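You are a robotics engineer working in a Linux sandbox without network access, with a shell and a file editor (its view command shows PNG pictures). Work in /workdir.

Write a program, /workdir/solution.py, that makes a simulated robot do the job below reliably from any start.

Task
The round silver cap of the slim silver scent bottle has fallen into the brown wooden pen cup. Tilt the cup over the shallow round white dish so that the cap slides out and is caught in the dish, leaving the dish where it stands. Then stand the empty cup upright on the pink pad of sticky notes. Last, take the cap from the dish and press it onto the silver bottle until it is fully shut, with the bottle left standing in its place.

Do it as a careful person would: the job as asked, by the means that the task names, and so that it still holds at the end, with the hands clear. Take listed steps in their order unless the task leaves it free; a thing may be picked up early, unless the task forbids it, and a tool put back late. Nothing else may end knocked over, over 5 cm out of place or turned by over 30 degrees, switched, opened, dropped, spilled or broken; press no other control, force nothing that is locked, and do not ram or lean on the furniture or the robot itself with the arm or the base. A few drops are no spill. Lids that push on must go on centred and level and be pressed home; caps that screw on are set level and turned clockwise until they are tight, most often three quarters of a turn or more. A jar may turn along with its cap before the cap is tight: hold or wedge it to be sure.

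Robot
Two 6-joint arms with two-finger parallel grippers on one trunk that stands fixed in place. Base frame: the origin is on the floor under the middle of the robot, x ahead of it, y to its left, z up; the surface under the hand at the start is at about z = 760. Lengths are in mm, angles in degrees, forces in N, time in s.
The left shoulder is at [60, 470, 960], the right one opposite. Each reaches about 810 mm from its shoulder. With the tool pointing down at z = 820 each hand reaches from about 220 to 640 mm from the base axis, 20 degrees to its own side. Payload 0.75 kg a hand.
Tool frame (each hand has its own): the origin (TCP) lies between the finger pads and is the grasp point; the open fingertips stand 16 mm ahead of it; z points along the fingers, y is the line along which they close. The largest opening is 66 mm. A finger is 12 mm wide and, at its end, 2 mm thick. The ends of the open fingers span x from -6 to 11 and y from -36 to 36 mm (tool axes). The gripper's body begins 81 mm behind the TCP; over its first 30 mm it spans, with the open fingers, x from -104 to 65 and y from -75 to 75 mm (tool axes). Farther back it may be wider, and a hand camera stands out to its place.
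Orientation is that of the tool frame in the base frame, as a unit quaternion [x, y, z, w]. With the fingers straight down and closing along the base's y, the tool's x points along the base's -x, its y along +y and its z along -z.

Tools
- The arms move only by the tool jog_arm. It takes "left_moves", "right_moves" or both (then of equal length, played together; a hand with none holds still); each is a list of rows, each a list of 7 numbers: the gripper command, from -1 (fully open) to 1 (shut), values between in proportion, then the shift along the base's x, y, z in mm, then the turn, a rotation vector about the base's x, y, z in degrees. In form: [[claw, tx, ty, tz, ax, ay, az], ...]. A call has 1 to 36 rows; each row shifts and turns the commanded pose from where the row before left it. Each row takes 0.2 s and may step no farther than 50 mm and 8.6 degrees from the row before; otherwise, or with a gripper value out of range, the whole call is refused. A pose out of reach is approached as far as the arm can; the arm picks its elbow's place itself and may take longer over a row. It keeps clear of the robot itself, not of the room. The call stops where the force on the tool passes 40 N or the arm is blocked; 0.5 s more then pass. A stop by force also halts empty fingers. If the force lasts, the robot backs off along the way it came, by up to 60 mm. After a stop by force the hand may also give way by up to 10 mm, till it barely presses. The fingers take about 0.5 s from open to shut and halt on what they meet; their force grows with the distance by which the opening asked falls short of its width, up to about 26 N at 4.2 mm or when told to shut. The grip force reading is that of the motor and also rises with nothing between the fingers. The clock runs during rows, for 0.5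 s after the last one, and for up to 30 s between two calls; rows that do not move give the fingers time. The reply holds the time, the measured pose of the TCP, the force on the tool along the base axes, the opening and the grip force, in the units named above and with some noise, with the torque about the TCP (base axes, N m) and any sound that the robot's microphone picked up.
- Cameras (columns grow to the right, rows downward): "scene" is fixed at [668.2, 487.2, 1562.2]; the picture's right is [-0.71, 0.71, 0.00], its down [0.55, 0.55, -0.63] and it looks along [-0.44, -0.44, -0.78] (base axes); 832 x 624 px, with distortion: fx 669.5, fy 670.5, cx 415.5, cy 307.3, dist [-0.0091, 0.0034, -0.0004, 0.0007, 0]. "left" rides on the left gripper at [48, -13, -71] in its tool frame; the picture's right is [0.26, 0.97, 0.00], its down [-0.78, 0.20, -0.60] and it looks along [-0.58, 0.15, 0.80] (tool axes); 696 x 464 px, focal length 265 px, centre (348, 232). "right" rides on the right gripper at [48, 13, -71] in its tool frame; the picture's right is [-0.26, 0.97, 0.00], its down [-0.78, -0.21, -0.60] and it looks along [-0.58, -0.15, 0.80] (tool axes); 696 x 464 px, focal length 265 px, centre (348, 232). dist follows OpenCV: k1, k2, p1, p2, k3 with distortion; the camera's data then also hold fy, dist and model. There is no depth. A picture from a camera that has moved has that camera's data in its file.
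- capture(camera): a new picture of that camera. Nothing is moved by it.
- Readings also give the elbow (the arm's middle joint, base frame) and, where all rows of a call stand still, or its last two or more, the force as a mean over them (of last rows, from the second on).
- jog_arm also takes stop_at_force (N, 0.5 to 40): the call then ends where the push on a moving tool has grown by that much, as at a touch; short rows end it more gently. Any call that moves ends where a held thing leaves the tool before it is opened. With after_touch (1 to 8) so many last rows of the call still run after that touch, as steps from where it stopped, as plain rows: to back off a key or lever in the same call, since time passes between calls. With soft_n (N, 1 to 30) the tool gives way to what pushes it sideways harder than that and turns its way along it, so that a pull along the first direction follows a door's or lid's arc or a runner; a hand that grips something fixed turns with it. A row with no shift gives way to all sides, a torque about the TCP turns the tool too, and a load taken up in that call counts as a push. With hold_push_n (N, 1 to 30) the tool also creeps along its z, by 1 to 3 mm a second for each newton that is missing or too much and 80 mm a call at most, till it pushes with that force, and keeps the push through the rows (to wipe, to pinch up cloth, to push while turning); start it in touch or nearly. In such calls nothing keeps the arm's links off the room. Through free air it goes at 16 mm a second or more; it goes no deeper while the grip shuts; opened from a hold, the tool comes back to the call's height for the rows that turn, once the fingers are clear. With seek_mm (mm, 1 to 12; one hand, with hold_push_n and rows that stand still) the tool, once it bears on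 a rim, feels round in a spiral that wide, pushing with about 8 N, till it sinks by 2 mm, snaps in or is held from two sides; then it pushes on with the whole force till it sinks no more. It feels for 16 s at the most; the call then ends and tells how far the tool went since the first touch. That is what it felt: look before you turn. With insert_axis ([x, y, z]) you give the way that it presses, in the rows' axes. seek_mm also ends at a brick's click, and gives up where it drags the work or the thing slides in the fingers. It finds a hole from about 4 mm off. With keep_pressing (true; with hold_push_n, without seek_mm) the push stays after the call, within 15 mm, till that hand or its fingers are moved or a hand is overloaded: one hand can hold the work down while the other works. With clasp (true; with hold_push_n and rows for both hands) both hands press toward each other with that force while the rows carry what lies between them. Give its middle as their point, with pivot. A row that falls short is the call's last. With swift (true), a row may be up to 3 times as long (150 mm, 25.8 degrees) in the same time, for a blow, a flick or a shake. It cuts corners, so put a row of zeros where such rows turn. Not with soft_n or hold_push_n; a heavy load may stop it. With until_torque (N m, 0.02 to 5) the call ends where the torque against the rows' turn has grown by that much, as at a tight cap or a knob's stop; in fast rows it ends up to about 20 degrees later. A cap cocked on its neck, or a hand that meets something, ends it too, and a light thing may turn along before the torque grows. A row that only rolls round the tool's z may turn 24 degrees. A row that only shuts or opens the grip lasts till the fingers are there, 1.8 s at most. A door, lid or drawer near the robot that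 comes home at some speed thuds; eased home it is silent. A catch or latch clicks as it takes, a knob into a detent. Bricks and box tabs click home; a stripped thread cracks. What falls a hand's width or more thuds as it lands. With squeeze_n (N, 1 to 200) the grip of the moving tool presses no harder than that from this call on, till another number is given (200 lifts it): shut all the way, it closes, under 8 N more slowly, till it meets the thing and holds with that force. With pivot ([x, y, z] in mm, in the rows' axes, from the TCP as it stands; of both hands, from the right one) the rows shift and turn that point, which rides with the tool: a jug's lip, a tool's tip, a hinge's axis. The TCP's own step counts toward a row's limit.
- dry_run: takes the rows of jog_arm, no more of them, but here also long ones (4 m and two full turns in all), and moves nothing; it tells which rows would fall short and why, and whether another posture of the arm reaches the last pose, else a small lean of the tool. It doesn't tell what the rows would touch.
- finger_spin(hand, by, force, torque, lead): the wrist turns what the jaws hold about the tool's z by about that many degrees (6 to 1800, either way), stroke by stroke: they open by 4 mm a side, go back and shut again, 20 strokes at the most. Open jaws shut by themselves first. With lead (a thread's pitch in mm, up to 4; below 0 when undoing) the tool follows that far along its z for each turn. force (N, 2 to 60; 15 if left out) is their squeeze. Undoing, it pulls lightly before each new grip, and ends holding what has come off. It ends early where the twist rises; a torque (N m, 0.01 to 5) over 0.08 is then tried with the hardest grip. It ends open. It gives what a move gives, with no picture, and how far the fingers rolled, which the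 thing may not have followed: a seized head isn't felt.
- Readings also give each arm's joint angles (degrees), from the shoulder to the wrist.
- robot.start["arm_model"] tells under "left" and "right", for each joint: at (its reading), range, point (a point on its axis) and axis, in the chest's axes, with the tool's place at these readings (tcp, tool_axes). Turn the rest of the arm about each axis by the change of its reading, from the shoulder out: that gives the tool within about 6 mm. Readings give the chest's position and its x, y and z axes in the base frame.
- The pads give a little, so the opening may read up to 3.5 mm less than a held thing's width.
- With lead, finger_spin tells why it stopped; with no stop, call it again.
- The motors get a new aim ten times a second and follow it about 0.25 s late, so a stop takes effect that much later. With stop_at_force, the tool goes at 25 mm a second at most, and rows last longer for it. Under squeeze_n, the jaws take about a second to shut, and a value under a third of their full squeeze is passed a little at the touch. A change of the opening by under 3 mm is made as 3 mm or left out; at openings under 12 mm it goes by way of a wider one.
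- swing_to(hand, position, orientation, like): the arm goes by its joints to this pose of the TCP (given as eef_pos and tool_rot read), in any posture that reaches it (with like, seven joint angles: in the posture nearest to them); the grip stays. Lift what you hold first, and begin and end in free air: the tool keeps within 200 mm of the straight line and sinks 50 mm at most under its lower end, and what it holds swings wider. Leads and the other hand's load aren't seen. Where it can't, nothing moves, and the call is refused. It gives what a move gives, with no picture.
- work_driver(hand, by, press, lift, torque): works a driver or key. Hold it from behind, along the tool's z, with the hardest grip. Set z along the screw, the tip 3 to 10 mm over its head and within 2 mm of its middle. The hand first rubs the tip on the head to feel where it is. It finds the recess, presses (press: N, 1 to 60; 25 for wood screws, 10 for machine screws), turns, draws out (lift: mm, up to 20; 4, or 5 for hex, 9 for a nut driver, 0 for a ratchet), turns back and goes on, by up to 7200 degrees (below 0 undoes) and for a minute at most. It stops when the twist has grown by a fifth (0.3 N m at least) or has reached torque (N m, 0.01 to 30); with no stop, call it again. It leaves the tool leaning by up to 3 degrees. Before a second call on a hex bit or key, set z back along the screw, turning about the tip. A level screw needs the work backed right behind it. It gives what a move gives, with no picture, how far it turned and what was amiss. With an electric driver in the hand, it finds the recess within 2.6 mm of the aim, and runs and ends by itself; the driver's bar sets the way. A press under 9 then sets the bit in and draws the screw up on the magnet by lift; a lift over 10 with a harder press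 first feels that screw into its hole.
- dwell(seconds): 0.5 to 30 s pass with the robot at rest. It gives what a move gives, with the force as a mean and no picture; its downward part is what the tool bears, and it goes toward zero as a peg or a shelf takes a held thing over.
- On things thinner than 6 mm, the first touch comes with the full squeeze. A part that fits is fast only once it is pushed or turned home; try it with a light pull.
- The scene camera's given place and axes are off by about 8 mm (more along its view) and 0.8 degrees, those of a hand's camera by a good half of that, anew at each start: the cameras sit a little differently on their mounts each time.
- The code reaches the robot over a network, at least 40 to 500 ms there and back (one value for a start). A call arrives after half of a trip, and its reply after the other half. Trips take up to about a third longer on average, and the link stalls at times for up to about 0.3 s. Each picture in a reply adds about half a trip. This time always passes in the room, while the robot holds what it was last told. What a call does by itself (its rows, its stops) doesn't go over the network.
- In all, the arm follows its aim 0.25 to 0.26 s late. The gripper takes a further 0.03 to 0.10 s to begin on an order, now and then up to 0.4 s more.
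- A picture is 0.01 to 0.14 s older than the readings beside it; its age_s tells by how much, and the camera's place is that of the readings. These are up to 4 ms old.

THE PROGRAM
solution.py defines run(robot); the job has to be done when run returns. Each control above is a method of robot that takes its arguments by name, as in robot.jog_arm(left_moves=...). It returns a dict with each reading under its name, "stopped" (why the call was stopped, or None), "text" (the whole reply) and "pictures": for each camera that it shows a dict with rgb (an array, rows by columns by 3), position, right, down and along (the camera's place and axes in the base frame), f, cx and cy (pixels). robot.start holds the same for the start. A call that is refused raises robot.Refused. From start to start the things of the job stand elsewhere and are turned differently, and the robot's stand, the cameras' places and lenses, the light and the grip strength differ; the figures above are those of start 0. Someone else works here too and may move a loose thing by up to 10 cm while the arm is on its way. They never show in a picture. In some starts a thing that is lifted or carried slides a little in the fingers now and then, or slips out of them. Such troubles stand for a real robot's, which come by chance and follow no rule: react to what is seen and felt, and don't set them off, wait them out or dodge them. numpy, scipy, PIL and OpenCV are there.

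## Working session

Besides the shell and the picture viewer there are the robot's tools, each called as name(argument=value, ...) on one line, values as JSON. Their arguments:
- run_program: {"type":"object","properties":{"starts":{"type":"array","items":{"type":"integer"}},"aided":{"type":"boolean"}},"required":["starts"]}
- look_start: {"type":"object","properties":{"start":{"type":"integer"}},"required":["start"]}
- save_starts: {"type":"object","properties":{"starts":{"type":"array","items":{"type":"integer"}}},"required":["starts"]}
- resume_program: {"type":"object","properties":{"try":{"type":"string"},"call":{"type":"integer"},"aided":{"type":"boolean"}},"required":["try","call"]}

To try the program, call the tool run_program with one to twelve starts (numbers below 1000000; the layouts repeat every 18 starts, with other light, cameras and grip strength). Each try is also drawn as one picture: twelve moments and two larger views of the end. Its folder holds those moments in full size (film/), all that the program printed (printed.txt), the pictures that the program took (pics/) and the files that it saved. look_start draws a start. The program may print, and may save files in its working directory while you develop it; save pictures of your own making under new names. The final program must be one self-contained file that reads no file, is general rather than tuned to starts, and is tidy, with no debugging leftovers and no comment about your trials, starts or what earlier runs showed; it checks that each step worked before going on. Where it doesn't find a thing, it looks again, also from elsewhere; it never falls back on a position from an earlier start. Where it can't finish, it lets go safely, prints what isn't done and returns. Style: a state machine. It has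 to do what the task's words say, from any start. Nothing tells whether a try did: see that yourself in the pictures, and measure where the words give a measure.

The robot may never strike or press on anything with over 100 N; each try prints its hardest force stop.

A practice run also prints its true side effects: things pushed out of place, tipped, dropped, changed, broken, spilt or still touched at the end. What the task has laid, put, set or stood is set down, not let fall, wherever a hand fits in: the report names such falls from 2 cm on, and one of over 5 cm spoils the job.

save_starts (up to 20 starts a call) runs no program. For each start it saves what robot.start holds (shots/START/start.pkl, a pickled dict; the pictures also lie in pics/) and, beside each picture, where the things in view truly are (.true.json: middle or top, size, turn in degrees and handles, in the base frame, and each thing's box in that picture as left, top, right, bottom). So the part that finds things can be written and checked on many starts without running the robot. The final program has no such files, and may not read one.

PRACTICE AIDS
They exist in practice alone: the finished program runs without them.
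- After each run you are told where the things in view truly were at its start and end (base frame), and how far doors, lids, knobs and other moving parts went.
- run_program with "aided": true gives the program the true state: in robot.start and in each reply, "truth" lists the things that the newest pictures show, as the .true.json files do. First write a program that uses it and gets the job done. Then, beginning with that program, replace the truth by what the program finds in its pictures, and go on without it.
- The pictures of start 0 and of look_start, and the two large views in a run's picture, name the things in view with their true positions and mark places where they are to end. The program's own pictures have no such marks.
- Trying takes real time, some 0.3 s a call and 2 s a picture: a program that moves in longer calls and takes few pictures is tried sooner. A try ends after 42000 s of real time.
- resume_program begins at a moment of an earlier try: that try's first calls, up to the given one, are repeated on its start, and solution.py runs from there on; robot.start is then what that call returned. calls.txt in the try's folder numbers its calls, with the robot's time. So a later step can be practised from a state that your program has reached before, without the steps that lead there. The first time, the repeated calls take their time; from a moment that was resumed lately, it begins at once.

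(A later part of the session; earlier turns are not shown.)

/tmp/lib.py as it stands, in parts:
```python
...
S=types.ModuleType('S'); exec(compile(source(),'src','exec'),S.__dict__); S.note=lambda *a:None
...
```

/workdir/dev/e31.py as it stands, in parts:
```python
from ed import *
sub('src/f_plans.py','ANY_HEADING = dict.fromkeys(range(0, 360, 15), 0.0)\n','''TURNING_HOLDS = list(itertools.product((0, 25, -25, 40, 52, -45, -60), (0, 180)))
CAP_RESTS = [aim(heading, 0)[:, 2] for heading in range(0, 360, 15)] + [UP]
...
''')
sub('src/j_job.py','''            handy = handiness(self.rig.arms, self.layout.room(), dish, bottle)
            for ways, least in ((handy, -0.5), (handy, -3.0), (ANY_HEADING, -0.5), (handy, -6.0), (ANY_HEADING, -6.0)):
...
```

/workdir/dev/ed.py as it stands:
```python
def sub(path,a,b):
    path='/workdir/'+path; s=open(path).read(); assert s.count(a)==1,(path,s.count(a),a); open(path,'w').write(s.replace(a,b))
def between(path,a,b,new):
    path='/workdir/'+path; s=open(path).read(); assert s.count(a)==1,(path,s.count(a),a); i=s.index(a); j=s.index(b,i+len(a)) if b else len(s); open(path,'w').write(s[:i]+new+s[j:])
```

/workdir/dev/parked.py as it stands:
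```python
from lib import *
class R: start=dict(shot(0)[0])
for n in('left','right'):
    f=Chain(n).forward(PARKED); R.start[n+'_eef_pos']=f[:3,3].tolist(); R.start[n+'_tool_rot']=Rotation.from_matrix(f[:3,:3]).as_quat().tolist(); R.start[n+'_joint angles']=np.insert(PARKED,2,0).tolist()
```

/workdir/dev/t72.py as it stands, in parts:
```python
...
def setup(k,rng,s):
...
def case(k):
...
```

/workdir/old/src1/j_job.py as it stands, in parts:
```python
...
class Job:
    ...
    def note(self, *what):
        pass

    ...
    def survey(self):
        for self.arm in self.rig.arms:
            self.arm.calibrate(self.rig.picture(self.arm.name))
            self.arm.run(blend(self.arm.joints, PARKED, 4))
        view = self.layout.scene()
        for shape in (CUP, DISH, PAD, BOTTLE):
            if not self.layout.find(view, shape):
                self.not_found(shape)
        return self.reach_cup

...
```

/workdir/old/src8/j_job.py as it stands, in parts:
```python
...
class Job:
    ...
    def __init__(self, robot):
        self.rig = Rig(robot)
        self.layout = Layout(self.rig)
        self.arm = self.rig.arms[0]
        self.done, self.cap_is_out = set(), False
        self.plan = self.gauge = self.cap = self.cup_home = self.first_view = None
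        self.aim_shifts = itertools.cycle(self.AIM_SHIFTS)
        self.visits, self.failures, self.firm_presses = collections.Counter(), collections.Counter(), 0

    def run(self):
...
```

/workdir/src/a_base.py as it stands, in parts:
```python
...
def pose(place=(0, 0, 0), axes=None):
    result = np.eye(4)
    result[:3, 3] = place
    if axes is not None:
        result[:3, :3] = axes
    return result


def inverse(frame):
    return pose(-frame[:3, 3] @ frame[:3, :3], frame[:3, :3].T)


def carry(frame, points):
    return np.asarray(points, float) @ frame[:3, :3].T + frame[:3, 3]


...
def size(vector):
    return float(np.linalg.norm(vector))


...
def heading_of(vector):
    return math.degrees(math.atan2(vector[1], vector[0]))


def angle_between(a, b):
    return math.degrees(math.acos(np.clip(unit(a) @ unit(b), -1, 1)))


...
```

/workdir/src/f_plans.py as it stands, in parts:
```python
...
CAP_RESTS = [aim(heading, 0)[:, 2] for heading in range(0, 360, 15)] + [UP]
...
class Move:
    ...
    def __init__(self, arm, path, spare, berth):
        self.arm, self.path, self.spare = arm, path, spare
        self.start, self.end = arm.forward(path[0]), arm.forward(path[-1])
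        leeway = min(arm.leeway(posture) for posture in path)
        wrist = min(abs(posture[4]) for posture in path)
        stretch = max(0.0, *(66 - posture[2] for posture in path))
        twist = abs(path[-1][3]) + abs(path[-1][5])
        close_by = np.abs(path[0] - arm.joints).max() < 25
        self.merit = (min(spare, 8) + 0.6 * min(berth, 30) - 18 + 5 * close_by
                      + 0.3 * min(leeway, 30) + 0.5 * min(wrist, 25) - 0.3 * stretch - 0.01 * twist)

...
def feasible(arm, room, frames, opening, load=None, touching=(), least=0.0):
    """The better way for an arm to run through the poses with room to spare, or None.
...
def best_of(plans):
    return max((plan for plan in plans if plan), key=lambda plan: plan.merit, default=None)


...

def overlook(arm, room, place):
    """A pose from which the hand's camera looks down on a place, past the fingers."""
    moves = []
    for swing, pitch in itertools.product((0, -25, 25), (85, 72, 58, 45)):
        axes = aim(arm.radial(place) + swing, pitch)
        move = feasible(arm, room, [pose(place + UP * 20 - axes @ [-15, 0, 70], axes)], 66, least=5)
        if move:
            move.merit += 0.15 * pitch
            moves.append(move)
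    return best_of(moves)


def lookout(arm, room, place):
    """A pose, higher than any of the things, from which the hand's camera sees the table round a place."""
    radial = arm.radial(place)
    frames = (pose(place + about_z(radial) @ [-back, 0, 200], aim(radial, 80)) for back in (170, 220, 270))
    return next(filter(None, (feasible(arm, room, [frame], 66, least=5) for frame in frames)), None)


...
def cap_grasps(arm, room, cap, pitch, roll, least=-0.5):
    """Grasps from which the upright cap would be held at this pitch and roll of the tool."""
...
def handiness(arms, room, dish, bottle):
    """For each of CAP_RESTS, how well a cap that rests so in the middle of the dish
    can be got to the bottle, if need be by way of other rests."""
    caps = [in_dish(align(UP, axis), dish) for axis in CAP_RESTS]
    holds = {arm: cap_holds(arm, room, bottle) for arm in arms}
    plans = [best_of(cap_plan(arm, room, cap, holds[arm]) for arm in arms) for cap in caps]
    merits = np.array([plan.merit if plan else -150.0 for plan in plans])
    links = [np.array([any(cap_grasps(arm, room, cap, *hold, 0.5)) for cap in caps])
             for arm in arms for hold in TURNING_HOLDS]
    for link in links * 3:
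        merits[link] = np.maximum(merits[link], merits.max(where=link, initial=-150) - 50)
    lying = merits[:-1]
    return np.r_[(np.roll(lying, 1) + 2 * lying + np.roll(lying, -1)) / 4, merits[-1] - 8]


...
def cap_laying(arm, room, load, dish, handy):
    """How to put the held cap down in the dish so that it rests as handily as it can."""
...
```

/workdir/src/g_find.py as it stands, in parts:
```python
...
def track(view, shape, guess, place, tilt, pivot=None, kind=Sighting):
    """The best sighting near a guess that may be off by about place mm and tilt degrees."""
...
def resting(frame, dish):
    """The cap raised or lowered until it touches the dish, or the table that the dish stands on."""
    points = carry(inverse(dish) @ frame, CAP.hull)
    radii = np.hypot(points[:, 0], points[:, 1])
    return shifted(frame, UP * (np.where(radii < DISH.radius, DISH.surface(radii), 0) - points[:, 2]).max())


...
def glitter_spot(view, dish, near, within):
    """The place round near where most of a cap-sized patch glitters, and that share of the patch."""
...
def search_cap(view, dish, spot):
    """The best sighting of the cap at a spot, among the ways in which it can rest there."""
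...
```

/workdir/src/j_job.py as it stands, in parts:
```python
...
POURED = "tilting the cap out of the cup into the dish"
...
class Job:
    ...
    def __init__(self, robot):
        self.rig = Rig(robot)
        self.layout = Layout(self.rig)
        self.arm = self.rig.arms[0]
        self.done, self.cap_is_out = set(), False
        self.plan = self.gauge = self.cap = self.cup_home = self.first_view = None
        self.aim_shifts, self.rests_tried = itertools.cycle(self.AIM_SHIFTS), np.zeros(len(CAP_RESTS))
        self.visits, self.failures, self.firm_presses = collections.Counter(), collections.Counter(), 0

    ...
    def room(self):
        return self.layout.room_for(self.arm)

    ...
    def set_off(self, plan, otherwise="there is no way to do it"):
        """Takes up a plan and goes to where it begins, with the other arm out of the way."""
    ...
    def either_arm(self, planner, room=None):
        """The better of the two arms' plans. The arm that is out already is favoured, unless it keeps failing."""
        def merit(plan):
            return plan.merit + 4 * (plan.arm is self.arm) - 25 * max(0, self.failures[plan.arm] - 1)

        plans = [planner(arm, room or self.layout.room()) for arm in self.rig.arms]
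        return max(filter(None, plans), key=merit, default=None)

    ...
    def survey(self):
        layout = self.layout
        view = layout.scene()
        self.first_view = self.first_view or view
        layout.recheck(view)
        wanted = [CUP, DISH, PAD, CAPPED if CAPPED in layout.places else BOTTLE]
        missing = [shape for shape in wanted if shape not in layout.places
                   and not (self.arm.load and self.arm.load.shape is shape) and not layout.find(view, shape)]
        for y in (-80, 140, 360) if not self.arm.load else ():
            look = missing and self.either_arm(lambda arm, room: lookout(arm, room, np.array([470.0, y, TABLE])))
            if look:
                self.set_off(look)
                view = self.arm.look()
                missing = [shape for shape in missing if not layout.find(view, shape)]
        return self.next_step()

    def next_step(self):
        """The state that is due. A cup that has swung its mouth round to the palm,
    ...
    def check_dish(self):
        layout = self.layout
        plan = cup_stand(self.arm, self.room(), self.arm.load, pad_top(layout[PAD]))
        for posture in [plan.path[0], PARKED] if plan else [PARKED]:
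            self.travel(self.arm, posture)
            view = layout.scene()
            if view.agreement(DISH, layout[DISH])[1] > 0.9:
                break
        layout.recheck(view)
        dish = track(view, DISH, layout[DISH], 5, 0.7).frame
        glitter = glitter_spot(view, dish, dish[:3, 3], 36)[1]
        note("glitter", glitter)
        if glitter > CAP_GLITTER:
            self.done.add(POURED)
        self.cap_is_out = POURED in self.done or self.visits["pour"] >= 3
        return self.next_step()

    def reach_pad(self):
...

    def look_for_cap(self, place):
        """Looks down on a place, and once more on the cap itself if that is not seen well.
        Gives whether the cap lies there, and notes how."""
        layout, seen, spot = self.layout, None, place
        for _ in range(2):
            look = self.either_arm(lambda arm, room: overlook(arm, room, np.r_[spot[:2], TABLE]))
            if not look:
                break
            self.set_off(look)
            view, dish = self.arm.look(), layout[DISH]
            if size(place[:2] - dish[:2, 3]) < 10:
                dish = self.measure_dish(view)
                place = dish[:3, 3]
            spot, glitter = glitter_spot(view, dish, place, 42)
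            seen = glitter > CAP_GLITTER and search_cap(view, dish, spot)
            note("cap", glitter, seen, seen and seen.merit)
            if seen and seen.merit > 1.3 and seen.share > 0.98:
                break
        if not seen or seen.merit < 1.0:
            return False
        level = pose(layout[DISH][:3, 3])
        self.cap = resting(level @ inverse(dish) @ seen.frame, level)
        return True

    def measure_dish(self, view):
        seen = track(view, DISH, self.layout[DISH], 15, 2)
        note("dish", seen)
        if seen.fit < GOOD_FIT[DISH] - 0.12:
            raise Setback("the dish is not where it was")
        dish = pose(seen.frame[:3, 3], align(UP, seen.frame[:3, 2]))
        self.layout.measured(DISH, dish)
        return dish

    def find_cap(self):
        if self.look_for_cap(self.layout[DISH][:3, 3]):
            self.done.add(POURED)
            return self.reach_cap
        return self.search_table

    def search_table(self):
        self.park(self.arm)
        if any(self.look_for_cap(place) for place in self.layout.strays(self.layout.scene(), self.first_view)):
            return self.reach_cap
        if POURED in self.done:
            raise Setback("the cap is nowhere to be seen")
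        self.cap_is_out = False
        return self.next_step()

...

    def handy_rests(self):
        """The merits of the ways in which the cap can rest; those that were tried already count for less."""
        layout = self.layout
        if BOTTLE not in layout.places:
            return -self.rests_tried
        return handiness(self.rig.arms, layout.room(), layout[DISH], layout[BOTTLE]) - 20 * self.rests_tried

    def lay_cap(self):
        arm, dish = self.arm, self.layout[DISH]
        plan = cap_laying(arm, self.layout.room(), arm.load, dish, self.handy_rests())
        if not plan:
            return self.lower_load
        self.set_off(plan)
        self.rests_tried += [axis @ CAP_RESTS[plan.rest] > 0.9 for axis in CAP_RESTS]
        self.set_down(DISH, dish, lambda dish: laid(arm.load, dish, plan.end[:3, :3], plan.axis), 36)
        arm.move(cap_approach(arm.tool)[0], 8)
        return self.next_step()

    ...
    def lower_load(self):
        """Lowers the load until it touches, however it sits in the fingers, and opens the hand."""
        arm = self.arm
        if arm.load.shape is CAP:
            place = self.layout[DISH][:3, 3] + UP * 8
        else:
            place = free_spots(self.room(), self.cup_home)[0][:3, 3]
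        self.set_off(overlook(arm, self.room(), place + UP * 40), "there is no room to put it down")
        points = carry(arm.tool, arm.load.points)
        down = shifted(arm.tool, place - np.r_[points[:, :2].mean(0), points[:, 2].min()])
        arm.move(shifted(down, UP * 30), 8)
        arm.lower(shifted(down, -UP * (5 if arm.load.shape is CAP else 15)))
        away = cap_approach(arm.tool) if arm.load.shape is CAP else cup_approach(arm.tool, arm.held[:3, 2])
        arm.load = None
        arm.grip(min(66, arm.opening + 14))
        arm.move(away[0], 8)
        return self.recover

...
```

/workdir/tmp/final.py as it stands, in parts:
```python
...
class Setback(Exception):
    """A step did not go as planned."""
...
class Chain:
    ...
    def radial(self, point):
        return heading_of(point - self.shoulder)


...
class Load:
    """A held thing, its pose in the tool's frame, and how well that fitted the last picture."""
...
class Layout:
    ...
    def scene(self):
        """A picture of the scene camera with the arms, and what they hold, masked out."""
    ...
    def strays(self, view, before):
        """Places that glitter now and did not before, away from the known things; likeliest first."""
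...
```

```bash
cd /workdir/dev; cat > t75.py <<'EOF'
from t72 import *
import cProfile,pstats
old=S.handiness
def h(*a):
    r=old(*a); print(r.round().astype(int)); return r
S.handiness=h
oc=S.cap_turning
def ct(arm,room,cap,dish,handy):
    print(arm.name,heading_of(cap[:3,2]),(carry(cap,CAP.middle)-dish[:3,3]).round())
    for hold in TURNING_HOLDS:
        g=next(filter(None,(best_of(cap_grasps(arm, room, cap, *hold, least)) for least in (-0.5, -3, -6))),None)
        l=g and cap_laying(arm, room, Load(CAP, inverse(g.end) @ cap), dish, handy)
        if g: print('  ',hold,round(g.spare,1),round(g.merit),l and (l.rest*15,round(l.merit)),end='')
    print(); return oc(arm,room,cap,dish,handy)
S.cap_turning=ct
cProfile.run('print(case(int(sys.argv[1])))','/tmp/p'); pstats.Stats('/tmp/p').sort_stats('cumtime').print_stats(18)
EOF
python3 t75.py 177 | cut -c1-260
```

```text
[-150 -150 -150 -107  -20   25   28   28   26   26   29   27   22   21  -21 -107 -150 -150 -150 -150 -150 -150 -150 -150  -27]
left -146.5723470153796 [-10.  -7.  28.]
   (-45, 0) 1.6 11 (np.int64(285), -131)   (-45, 180) 1.2 15 (np.int64(285), -133)   (-60, 0) 0.7 14 (np.int64(285), -135)   (-60, 180) 1.3 16 (np.int64(285), -136)
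right -146.5723470153796 [-10.  -7.  28.]

[-150 -150 -150 -107  -20   25   28   28   26   26   29   27   22   21  -21 -107 -150 -150 -150 -150 -150 -150 -150 -150  -27]
[-150 -150 -150 -107  -20   25   28   28   26   26   29   27   22   21  -21 -107 -150 -150 -150 -150 -150 -150 -150 -150  -27]
left -70.5380229154834 [-1.  1. 21.]
   (-25, 0) 2.6 14 (np.int64(330), -132)   (-25, 180) 2.4 14 (np.int64(330), -133)   (-45, 0) 2.6 17 (np.int64(330), -133)   (-45, 180) 1.4 16 (np.int64(330), -135)
right -70.5380229154834 [-1.  1. 21.]

[-150 -150 -150 -107  -20   25   28   28   26   26   29   27   22   21  -21 -107 -150 -150 -150 -150 -150 -150 -150 -150  -27]
[-150 -150 -150 -107  -20   25   28   28   26   26   29   27   22   21  -21 -107 -150 -150 -150 -150 -150 -150 -150 -150  -27]
left -40.77440425869312 [-1.  1. 21.]
   (-25, 0) 2.6 14 (np.int64(345), -138)   (-25, 180) 1.7 -1 (np.int64(345), -137)   (-45, 0) 0.6 6 (np.int64(345), -135)   (-45, 180) -4.9 5 (np.int64(345), -139)
right -40.77440425869312 [-1.  1. 21.]

[-150 -150 -150 -107  -20   25   28   28   26   26   29   27   22   21  -21 -107 -150 -150 -150 -150 -150 -150 -150 -150  -27]
[-150 -150 -150 -107  -20   25   28   28   26   26   29   27   22   21  -21 -107 -150 -150 -150 -150 -150 -150 -150 -150  -27]
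left -9.602851412923204 [ 2.  5. 21.]
   (-25, 0) 1.9 9 (np.int64(60), -23)   (-25, 180) 1.7 9 (np.int64(15), -147)   (-45, 0) 2.3 12 (np.int64(285), -151)   (-45, 180) 0.5 10 (np.int64(285), -153)
right -9.602851412923204 [ 2.  5. 21.]

[-150 -150 -150 -107  -20   25   28   28   26   26   29   27   22   21  -21 -107 -150 -150 -150 -150 -150 -150 -150 -150  -27]
(177, 15, 'head', 4, '', ['head r12 h-147', 'l1>-71/0', 'l3>-41/0', 'l3>-10/0', 'l2>72/0'], 104)
Sun Jan  3 13:39:51 2027    /tmp/p

         111885116 function calls (111752218 primitive calls) in 103.564 seconds

   Ordered by: cumulative time
   List reduced from 266 to 18 due to restriction <18>

   ncalls  tottime  percall  cumtime  percall filename:lineno(function)
        1    0.000    0.000  103.564  103.564 {built-in method builtins.exec}
        1    0.000    0.000  103.564  103.564 <string>:1(<module>)
        1    0.001    0.001  103.564  103.564 /workdir/dev/t72.py:18(case)
     8789    0.845    0.000   90.519    0.010 src:1054(cap_grasps)
        8    0.000    0.000   89.108   11.138 src:2032(handy_rests)
        8    0.000    0.000   89.107   11.138 /workdir/dev/t75.py:4(h)
        8    0.012    0.002   89.105   11.138 src:1134(handiness)
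   208817    0.428    0.000   81.978    0.000 src:904(feasible)
    42137    1.703    0.000   69.435    0.002 src:815(margins)
     5600    0.005    0.000   58.632    0.010 {built-in method builtins.any}
        5    0.000    0.000   58.619   11.724 src:1993(reach_cap)
   421370    6.024    0.000   46.322    0.000 src:804(gaps)
        4    0.000    0.000   44.908   11.227 src:2039(lay_cap)
470264/364393    0.091    0.000   31.974    0.000 {built-in method builtins.max}
8958/5549    0.010    0.000   31.918    0.006 src:921(best_of)
14677/10621    0.005    0.000   31.905    0.003 src:922(<genexpr>)
      410    0.004    0.000   26.005    0.063 src:1112(cap_plan)
      600    0.001    0.000   25.682    0.043 src:1139(<genexpr>)
```

```bash
cd /workdir/dev; cat > e32.py <<'EOF'
from ed import *
sub('src/f_plans.py','''    can be got to the bottle, if need be by way of other rests."""''','''    can be got to the bottle, if need be by way of other rests. A rest near a handy one is a step on the way."""''')
sub('src/f_plans.py','''    lying = merits[:-1]
''','''    apart = np.array([[angle_between(one, other) for one in CAP_RESTS[:-1]] for other in CAP_RESTS[:-1]])
    lying = np.maximum(merits[:-1], (merits[:-1] - 70 - 0.5 * apart).max(1))
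''')
between('src/j_job.py','    def handy_rests(self):','    def lay_cap(self):','''    def handy_rests(self):
        """The merits of the ways in which the cap can rest; those that were tried already count for less."""
        layout = self.layout
        if self.handy is None and BOTTLE in layout.places:
            self.handy = handiness(self.rig.arms, layout.room(), layout[DISH], layout[BOTTLE])
        return (0 if self.handy is None else self.handy) - 20 * self.rests_tried

''')
sub('src/j_job.py','self.cup_home = self.first_view = None','self.cup_home = self.first_view = self.handy = None')
sub('src/j_job.py','''        self.first_view = self.first_view or view
''','''        self.first_view, self.handy = self.first_view or view, None
''')
EOF
python3 e32.py; time python3 t72.py "[k for k in range(252,900) if k%18 in (2,8,14,15,17) and (k//18%7 in (2,5) or k//18%3==0)]"
```

```text
[(('foot', '0'), 8), (('foot', '1'), 2), (('head', '1'), 35), (('head', '2'), 15), (('lie', '0'), 23), (('lie', '1'), 16), (('lie', '2'), 1)] 14
303 15 head 2  ['head r6 h-69', 'l2>25/0', 'l0>110/-0'] 13
305 17 head 2  ['head r13 h160', 'r-0>120/-0', 'l1>-147/90'] 12
341 17 lie 2  ['lie r2 h-29', 'l2>-72/-0', 'r0>-180/0'] 11
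431 17 head 2 pad[411. 240.] ['head r10 h-41', 'l-3>32/-0', 'l1>102/0'] 11
470 2 head 2  ['head r7 h66', 'l4>-99/-0', 'r-1>-148/-0'] 8
483 15 head 2  ['head r11 h168', 'l4>-91/-0', 'l5>80/-0'] 11
555 15 head 2  ['head r17 h9', 'l0>-94/0', 'l2>74/-0'] 12
557 17 head 2  ['head r18 h26', 'l0>-84/0', 'r1>178/-0'] 11
609 15 head 2  ['head r11 h-149', 'l3>-93/0', 'l2>92/-0'] 12
611 17 head 2  ['head r1 h115', 'r2>105/-0', 'l0>78/90'] 11
681 15 head 2  ['head r21 h-74', 'l3>-77/0', 'l2>67/-0'] 13
735 15 head 2  ['head r10 h-5', 'l4>-85/0', 'l2>76/-0'] 12
794 2 head 2  ['head r22 h-24', 'l2>-76/-0', 'l2>-140/-0'] 9
807 15 head 2  ['head r18 h155', 'r2>59/-0', 'l-2>100/-0'] 13
861 15 head 2 pad[417. 295.] ['head r16 h-84', 'l4>-79/-0', 'l2>84/-0'] 14
863 17 head 2 pad[434. 289.] ['head r3 h161', 'r2>72/-0', 'l2>153/0'] 12
real	5m31.911s
user	10m55.511s
sys	0m0.212s
```

```bash
cd /workdir/dev; grep -n -A45 "^-- find_cap" ../runs/043_start35/dbg.txt | cut -c1-190 | head -90
```

```text
45:-- find_cap 64 134.8
46-64 plan left [48. 37. 86. -0. 25. -0.] spare 28 pitch 58  | 
47-68 dish <0.83/0.94 [475.9  -0.9 761.6] h46 t4> | dish [472.0, -9.0, 772.0] t0
48-68 cap 0.64 False False | cap [460.0, 7.0, 783.0] t101
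49-68 plan left [48. 34. 91. -0. 23. -0.] spare 31 pitch 58  | 
50-70 dish <0.86/0.88 [479.6  -1.3 760.6] h32 t3> | dish [472.0, -9.0, 772.0] t0
51-70 cap 0.69 <0.27/1.00 [434.9  39.3 780.9] h-29 t61> 0.67 | cap [460.0, 7.0, 783.0] t101
52--- search_table 70 147.5
53-72 stray [540.7 209.7 773. ] 0.59 | 
54-72 stray [535.  259.6 773. ] 0.54 | 
55-72 stray [558.5 230.6 773. ] 0.53 | 
56-72 plan left [27. 40. 71. -2. 65. 28.] spare 10 pitch 85  | 
57-74 cap 0.67 <0.32/1.00 [593.7 226.4 771. ] h-24 t98> 0.82 | cap [460.0, 7.0, 783.0] t101
58-Setback in search_table: the cap is nowhere to be seen.
59--- recover 74 163.2
60--- survey 77 174.8
61-78 moved [] | cup [464.0, 231.0, 822.0] t0 dish [472.0, -9.0, 772.0] t0 pad [457.0, 238.0, 765.0] t0 bottle [420.0, -122.0, 819.0] t0 cap [460.0, 7.0, 783.0] t101
62:-- find_cap 78 174.8
63-78 plan left [48. 44. 66. -0. 52. -0.] spare 31 pitch 72  | 
64-80 dish <0.87/0.86 [473.1  -2.9 762.5] h32 t3> | dish [472.0, -9.0, 772.0] t0
65-80 cap 0.80 <0.91/1.00 [448.9  27.4 789.3] h-52 t102> 1.47 | cap [460.0, 7.0, 783.0] t101
66--- reach_cap 80 182.6
67-80 plan left [49. 45. 79. -1. 23. -3.] spare 2 pitch 57 opening=42 | 
68--- take_cap 82 193.1
69-83 cap <0.77/1.00 [450.3  30.5 787.8] h-52 t102> 1.17 | cap [460.0, 7.0, 783.0] t101
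70-83 other <0.76/1.00 [450.1  30.5 788. ] h-51 t103> 1.17 | 
71-86 cap <0.90/1.00 [451.3  31.2 788.6] h-52 t102> 1.33 | cap [460.0, 7.0, 783.0] t101
72-88 cap <0.88/1.00 [451.7  31.3 788.8] h-51 t102> 1.37 | cap [460.0, 7.0, 783.0] t101
73-90 cap <0.91/1.00 [452.2  30.7 788.6] h-51 t102> 1.40 | cap [460.0, 7.0, 783.0] t101
74-94 load <0.88/0.72 [452.1  30.3 818.5] h-50 t100> [-0.2  0.1  0.3] [-0.7 -2.  -0.7] 23.30 | cap [460.0, 7.0, 814.0] t101
75--- reach_bottle 94 205.0
76--- lay_cap 94 205.0
77-94 plan left [50. 51. 67. -4. 35.  6.] spare 4 pitch 62 heading=315 dip=15 | 
78-96 load <0.92/0.71 [460.9   9.3 836. ] h-46 t105> [-0.1  0.3  0.8] [0.4 0.2 0.5] 23.30 | cap [470.0, -11.0, 831.0] t105
79-96 dish <0.80/0.62 [469.9  -4.3 762.2] h27 t4> | dish [471.0, -8.0, 772.0] t0
80-99 load <0.93/0.71 [455.4   9.6 811.2] h-45 t105> [-0.  -0.2 -0.5] [ 0.2 -0.4  0.2] 23.30 | cap [465.0, -11.0, 806.0] t105
81-99 dish <0.86/0.61 [472.1  -3.3 761.4] h47 t4> | dish [471.0, -8.0, 772.0] t0
82-103 load <0.93/0.71 [458.7  10.  799.1] h-44 t105> [-0.6 -0.1 -0.1] [-0.6  0.6 -0.7] 23.30 | cap [468.0, -10.0, 793.0] t105
83-103 dish <0.83/0.61 [473.2  -3.2 761.6] h51 t4> | dish [471.0, -8.0, 772.0] t0
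84-104 down [-11.5  12.3  28.7] [0.5, -1.7, 6.4] | cup [464.0, 231.0, 822.0] t0 pad [457.0, 238.0, 765.0] t0 cap [470.0, -11.0, 785.0] t105
85:-- find_cap 106 223.5
86-106 plan left [49. 43. 67. -0. 51. -0.] spare 31 pitch 72  | 
87-108 dish <0.70/0.82 [469.7  -2.7 762.6] h23 t4> | dish [471.0, -8.0, 772.0] t0
88-108 cap 0.83 <0.85/1.00 [452.8  12.4 783.7] h-45 t92> 1.48 | cap [467.0, -7.0, 780.0] t90
89--- reach_cap 108 224.9
90-108 plan right [ 58.  56.  58. -37.  55. 127.] spare -2 pitch 56 opening=35 | 
91--- take_cap 111 246.5
92-112 cap <0.99/0.93 [452.6  11.2 781.9] h-50 t91> 1.77 | cap [467.0, -7.0, 780.0] t90
93-112 other <0.99/0.93 [452.7  11.2 781.8] h-50 t91> 1.76 | 
94-114 cap <1.02/1.00 [453.   10.9 781.9] h-50 t91> 1.86 | cap [467.0, -7.0, 780.0] t90
95-119 cap <1.00/1.00 [453.   10.8 781.3] h-50 t91> 1.80 | cap [467.0, -7.0, 780.0] t90
96-121 cap <0.95/1.00 [453.1  10.7 780.8] h-50 t91> 1.79 | cap [467.0, -7.0, 780.0] t90
97-127 load <0.85/0.72 [453.4  11.3 808.3] h-51 t90> [0.9 0.6 0.3] [ 0.3 -0.5  0.5] 23.60 | cap [467.0, -6.0, 808.0] t90
98--- reach_bottle 127 261.5
99--- lay_cap 127 261.5
100-127 plan right [49. 51. 64. -3. 40.  5.] spare 7 pitch 65 heading=45 dip=0 | 
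101-129 load <0.87/0.73 [455.6 -18.6 829.9] h45 t93> [ 0.4 -0.7  1.3] [0.  0.3 0. ] 23.60 | cap [470.0, -7.0, 829.0] t93
102-129 dish <0.77/0.51 [473.2  -5.4 759.4] h160 t1> | dish [471.0, -8.0, 772.0] t0
103-131 load <0.92/0.72 [459.2 -18.4 803.2] h45 t90> [-0.4  0.4 -0.8] [-0.1  0.1 -0.1] 23.60 | cap [474.0, -7.0, 803.0] t90
104-131 dish <0.71/0.45 [471.6  -6.  760.2] h-165 t1> | dish [471.0, -8.0, 772.0] t0
105-133 load <1.03/0.72 [458.8 -19.7 789.7] h45 t90> [ 0.1 -0.3 -0.1] [-0.   0.  -0.1] 23.60 | cap [473.0, -8.0, 789.0] t90
106-133 dish <0.69/0.55 [472.1  -5.7 760.2] h-151 t2> | dish [471.0, -8.0, 772.0] t0
107-134 down [-13.2 -14.1  20.3] [1.3, 1.3, 6.0] | cup [464.0, 231.0, 822.0] t0 pad [457.0, 238.0, 765.0] t0 cap [473.0, -8.0, 780.0] t90
108:-- find_cap 136 281.9
109-136 plan right [49. 42. 70.  0. 50.  0.] spare 15 pitch 72  | 
110-138 dish <0.86/0.80 [471.5  -6.5 761.4] h-141 t1> | dish [471.0, -8.0, 772.0] t0
111-138 cap 0.94 <0.74/1.00 [459.5 -19.  780.8] h45 t91> 1.73 | cap [473.0, -7.0, 780.0] t90
112--- reach_cap 138 283.1
113-138 plan left [48. 54. 57.  0. 49. 93.] spare 0 pitch 70 opening=35 | 
114--- take_cap 141 300.9
115-142 cap <0.81/0.99 [461.2 -16.3 784.9] h50 t94> 1.47 | cap [473.0, -7.0, 780.0] t90
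116-142 other <0.81/0.99 [461.4 -16.3 784.6] h51 t94> 1.47 | 
117-144 cap <0.81/1.00 [461.5 -16.7 784.8] h50 t94> 1.51 | cap [473.0, -7.0, 780.0] t90
118-146 cap <0.85/1.00 [462.5 -16.6 784.4] h51 t93> 1.54 | cap [473.0, -7.0, 780.0] t90
119-148 cap <0.89/1.00 [462.5 -16.5 784.5] h51 t94> 1.62 | cap [473.0, -7.0, 780.0] t90
120-152 load <0.80/0.76 [463.8 -15.8 811.1] h50 t93> [-0.9 -0.2  0.3] [ 0.  -0.2  0.6] 23.80 | cap [474.0, -6.0, 807.0] t90
121--- reach_bottle 152 311.9
122-152 plan left [ 68.  54.  77.  46. -51. -33.] spare 16 pitch 0 heading=-34 | 
123-156 load <0.70/0.75 [382.8 -37.5 888.3] h-37 t17> [ 0.  -0.1 -0.2] [ 0. -0. -0.] 23.80 | cap [376.0, -56.0, 910.0] t16
124-156 bottle <0.56/0.75 [ 426.8 -111.8  759.8] h40 t5> [-51.6  68.   12.2] | [-44.  66. 131.] t16 b0
125--- post_watcher 156 322.2
126-156 plan right [  19.   18.  115. -112.  -51.   63.] spare 22 pitch 40  | 
127-161 post <0.70/0.96 [ 412.3 -118.6  761.7] h-41 t1> | 
128--- bring_cap_over 161 335.3
129-165 load <0.76/0.78 [423.4 -73.8 899.6] h-21 t20> [-0.9 -0.5  0.3] [-0.   0.6  0.3] 23.80 | cap [419.0, -90.0, 921.0] t17
130-165 bottle <0.75/0.33 [ 423.1 -118.3  761.6] h41 t5> [-7.7 37.6 21.7] | [ -1.  32. 142.] t17 b0
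131-166 cross <0.58/0.81 [409.  -87.  902.1] h-40 t18> <0.68/0.96 [ 412.2 -119.2  761.8] h-35 t1> -5.26 [-5.  34.6 21.7] | [ -1.  32. 142.] t17 b0
132--- hook_cap 166 341.5
133-174 load <0.74/0.76 [ 433.8 -108.6  890. ] h-18 t19> [ 0.4  0.5 -0.1] [-0.   0.3 -0.2] 23.80 | cap [429.0, -124.0, 911.0] t16
134-174 bottle <0.52/0.42 [ 421.  -118.5  760.6] h43 t5> [ 4.9  2.4 13.1] | [  9.  -2. 132.] t16 b0
```

```bash
cd /workdir/dev; cat > e33.py <<'EOF'
from ed import *
sub('src/f_plans.py','''        self.arm, self.path, self.spare = arm, path, spare
''','''        self.arm, self.path, self.spare, self.berth = arm, path, spare, berth
''')
between('src/f_plans.py','def overlook(','def lookout(','''def overlook(arm, room, place, earlier=(), rolls=(0, -130, 130)):
    """A pose from which the hand's camera looks steeply down on a place, past the fingers,
    and if possible not along one of the earlier lines of sight."""
    moves = []
    for swing, pitch, roll, distance in itertools.product((0, -25, 25), (85, 72, 58, 45), rolls, (70, 110)):
        axes = aim(arm.radial(place) + swing, pitch, roll)
        move = feasible(arm, room, [pose(place + UP * 20 - axes @ [-15, 0, distance], axes)], 66, least=5)
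        if move and move.berth > 25:
            move.sight = axes @ [-63, -13 * arm.sign, 71 + distance]
            move.merit -= (0.4 * abs(angle_between(move.sight, -UP) - 32) + 0.2 * distance + 0.03 * abs(roll)
                           + sum(max(0.0, 30 - angle_between(move.sight, sight)) for sight in earlier))
            moves.append(move)
    return best_of(moves)


''')
between('src/j_job.py','    def look_for_cap(','    def measure_dish(','''    def look_for_cap(self, place, most):
        """Looks down on a place, and again from other sides if the cap is not seen well.
        Gives whether the cap lies there, and notes how."""
        layout, best = self.layout, 1.0
        for _ in range(most):
            look = self.either_arm(lambda arm, room: overlook(arm, room, np.r_[place[:2], TABLE], self.sights))
            if not look:
                break
            self.set_off(look)
            self.sights.append(look.sight)
            view, dish = self.arm.look(), layout[DISH]
            if size(place[:2] - dish[:2, 3]) < 10:
                dish = self.measure_dish(view)
                place = dish[:3, 3]
            spot, glitter = glitter_spot(view, dish, place, 42)
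            seen = glitter > CAP_GLITTER - 0.1 and search_cap(view, dish, spot)
            note("cap", glitter, seen, seen and seen.merit)
            if seen and seen.merit > best:
                best, self.cap = seen.merit, inverse(dish) @ seen.frame
                if seen.merit > 1.3 and seen.share > 0.98:
                    break
        if best > 1.0:
            level = pose(layout[DISH][:3, 3])
            self.cap, self.sights = resting(level @ self.cap, level), []
        return best > 1.0

''')
sub('src/j_job.py','self.look_for_cap(self.layout[DISH][:3, 3]):','self.look_for_cap(self.layout[DISH][:3, 3], 3):')
sub('src/j_job.py','''        if any(self.look_for_cap(place) for place in self.layout.strays(self.layout.scene(), self.first_view)):
''','''        view = self.layout.scene()
        if self.dish_glitters(view):
            raise Setback("the cap is not made out in the dish")
        if any(self.look_for_cap(place, 2) for place in self.layout.strays(view, self.first_view)):
''')
sub('src/j_job.py','''        dish = track(view, DISH, layout[DISH], 5, 0.7).frame
        glitter = glitter_spot(view, dish, dish[:3, 3], 36)[1]
        note("glitter", glitter)
        if glitter > CAP_GLITTER:
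            self.done.add(POURED)
        self.cap_is_out = POURED in self.done or self.visits["pour"] >= 3
        return self.next_step()
''','''        if self.dish_glitters(view):
            self.done.add(POURED)
        self.cap_is_out = POURED in self.done or self.visits["pour"] >= 3
        return self.next_step()

    def dish_glitters(self, view):
        dish = track(view, DISH, self.layout[DISH], 5, 0.7).frame
        glitter = glitter_spot(view, dish, dish[:3, 3], 36)[1]
        note("glitter", glitter)
        return glitter > CAP_GLITTER
''')
sub('src/j_job.py','''overlook(arm, self.room(), place + UP * 40), ''','''overlook(arm, self.room(), place + UP * 40, rolls=[0]), ''')
sub('src/j_job.py','''        self.aim_shifts, self.rests_tried = itertools.cycle(self.AIM_SHIFTS), np.zeros(len(CAP_RESTS))
''','''        self.aim_shifts = itertools.cycle(self.AIM_SHIFTS)
        self.sights, self.rests_tried = [], np.zeros(len(CAP_RESTS))
''')
EOF
python3 e33.py; cat > t76.py <<'EOF'
from t72 import *
for s in range(18):
    job,lay,_=setup(0,np.random.default_rng(s),s); E=[]; out=[]; t=time.time()
    for n in range(3):
        m=job.either_arm(lambda arm,room: overlook(arm,room,lay[DISH][:3,3],E))
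        if not m: out.append('none'); break
        job.arm=m.arm; E.append(m.sight); out.append(f"{m.arm.name[0]} p{90-angle_between(m.end[:3,2],-UP):.0f} roll{m.path[0][5]:4.0f} sight{90-angle_between(m.sight,-UP):.0f}/{heading_of(m.sight):4.0f} d{size(m.sight):.0f} b{m.berth:.0f}")
    print(s,*out,f'{time.time()-t:.1f}',sep=' | ')
EOF
python3 t76.py
```

```text
0 | l p85 roll  -0 sight61/ -39 d155 b30 | l p58 roll -16 sight61/-123 d155 b30 | l p85 roll 105 sight69/  60 d155 b30 | 0.4
1 | l p85 roll  -0 sight61/ -37 d155 b30 | l p58 roll -35 sight61/-121 d155 b30 | l p85 roll 104 sight69/  62 d155 b30 | 0.3
2 | l p72 roll  -0 sight48/ -38 d155 b30 | l p58 roll-133 sight61/ -94 d155 b30 | l p45 roll  39 sight61/  12 d155 b30 | 0.3
3 | l p45 roll  52 sight61/ -43 d155 b30 | r p72 roll  -0 sight48/  39 d155 b30 | r p72 roll-131 sight68/ 121 d155 b30 | 0.3
4 | r p85 roll   0 sight61/  41 d155 b30 | r p58 roll -20 sight61/ 125 d155 b30 | r p85 roll 104 sight69/ -58 d155 b30 | 0.4
5 | r p85 roll   0 sight61/  35 d155 b30 | r p58 roll -24 sight61/ 119 d155 b30 | r p85 roll 104 sight69/ -63 d155 b30 | 0.4
6 | l p85 roll  -0 sight61/ -39 d155 b30 | l p45 roll -53 sight52/-110 d155 b30 | l p58 roll -64 sight34/ -68 d155 b30 | 0.4
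7 | l p85 roll  -0 sight61/ -36 d155 b30 | l p58 roll -29 sight61/-120 d155 b30 | l p85 roll 104 sight69/  63 d155 b30 | 0.3
8 | l p72 roll  -0 sight48/ -37 d155 b30 | l p45 roll  47 sight61/  12 d155 b30 | l p58 roll-133 sight61/ -94 d155 b30 | 0.3
9 | l p72 roll   0 sight48/ -52 d155 b30 | r p85 roll   0 sight61/  47 d155 b30 | r p45 roll -62 sight52/ 118 d155 b30 | 0.4
10 | l p85 roll  -0 sight61/ -17 d155 b30 | l p85 roll-104 sight67/-109 d155 b30 | l p85 roll 104 sight69/  82 d155 b30 | 0.2
11 | r p85 roll -28 sight61/  60 d155 b28 | r p45 roll  66 sight61/ -12 d155 b30 | r p85 roll 131 sight69/ -89 d155 b30 | 0.3
12 | l p72 roll  -0 sight48/ -42 d155 b30 | l p45 roll  46 sight61/   8 d155 b30 | l p58 roll-133 sight61/ -99 d155 b30 | 0.3
13 | l p85 roll  -0 sight61/ -44 d155 b30 | l p58 roll -17 sight61/-128 d155 b30 | r p72 roll   0 sight48/  53 d155 b30 | 0.4
14 | l p85 roll  -0 sight61/ -33 d155 b30 | l p45 roll -53 sight52/-104 d155 b30 | l p58 roll -64 sight34/ -62 d155 b30 | 0.3
15 | l p72 roll  -0 sight48/ -43 d155 b30 | l p58 roll-133 sight61/ -99 d155 b30 | l p45 roll  39 sight61/   7 d155 b30 | 0.3
16 | l p85 roll  -0 sight61/ -45 d155 b30 | l p58 roll -18 sight61/-129 d155 b30 | r p72 roll   0 sight48/  54 d155 b30 | 0.4
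17 | l p58 roll-132 sight61/ -98 d155 b30 | l p72 roll  -0 sight48/ -41 d155 b30 | l p45 roll  33 sight61/   9 d155 b30 | 0.3
```

```bash
cd /workdir/dev; python3 - <<'EOF'
from ed import *
sub('src/f_plans.py','distance], axes)], 66, least=5)','distance], axes)], 66, least=15)')
sub('src/j_job.py','layout, best = self.layout, 1.0','layout, best, cap = self.layout, 1.0, None')
sub('src/j_job.py','best, self.cap = seen.merit,','best, cap = seen.merit,')
sub('src/j_job.py','''        if best > 1.0:
            level = pose(layout[DISH][:3, 3])
            self.cap, self.sights = resting(level @ self.cap, level), []
        return best > 1.0
''','''        if cap is None:
            return False
        level = pose(layout[DISH][:3, 3])
        self.cap, self.sights = resting(level @ cap, level), []
        return True
''')
EOF
python3 t76.py | cut -c1-150 | grep -c none; python3 t64.py 0 36; cat ../solution.py
```

```text
0
36 3
5  [-11. -19.] ['r', 'pour', 'down[479.  24.]', 'l', 'stand'] 2
11  [ 0. 19.] ['l', 'down[415.  67.]', 'r', 'pour', 'stand'] 3
4 dish[ 439. -158.] [-20. -17.] ['r', 'pour', 'down[456.  66.]', 'l', 'stand'] 2
11 pad[579.  48.] [-5.  1.] ['r', 'pour', 'down[415.  67.]', 'l', 'stand'] 2
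import sys; sys.path.insert(0,'/workdir/dev')
from h import run
```

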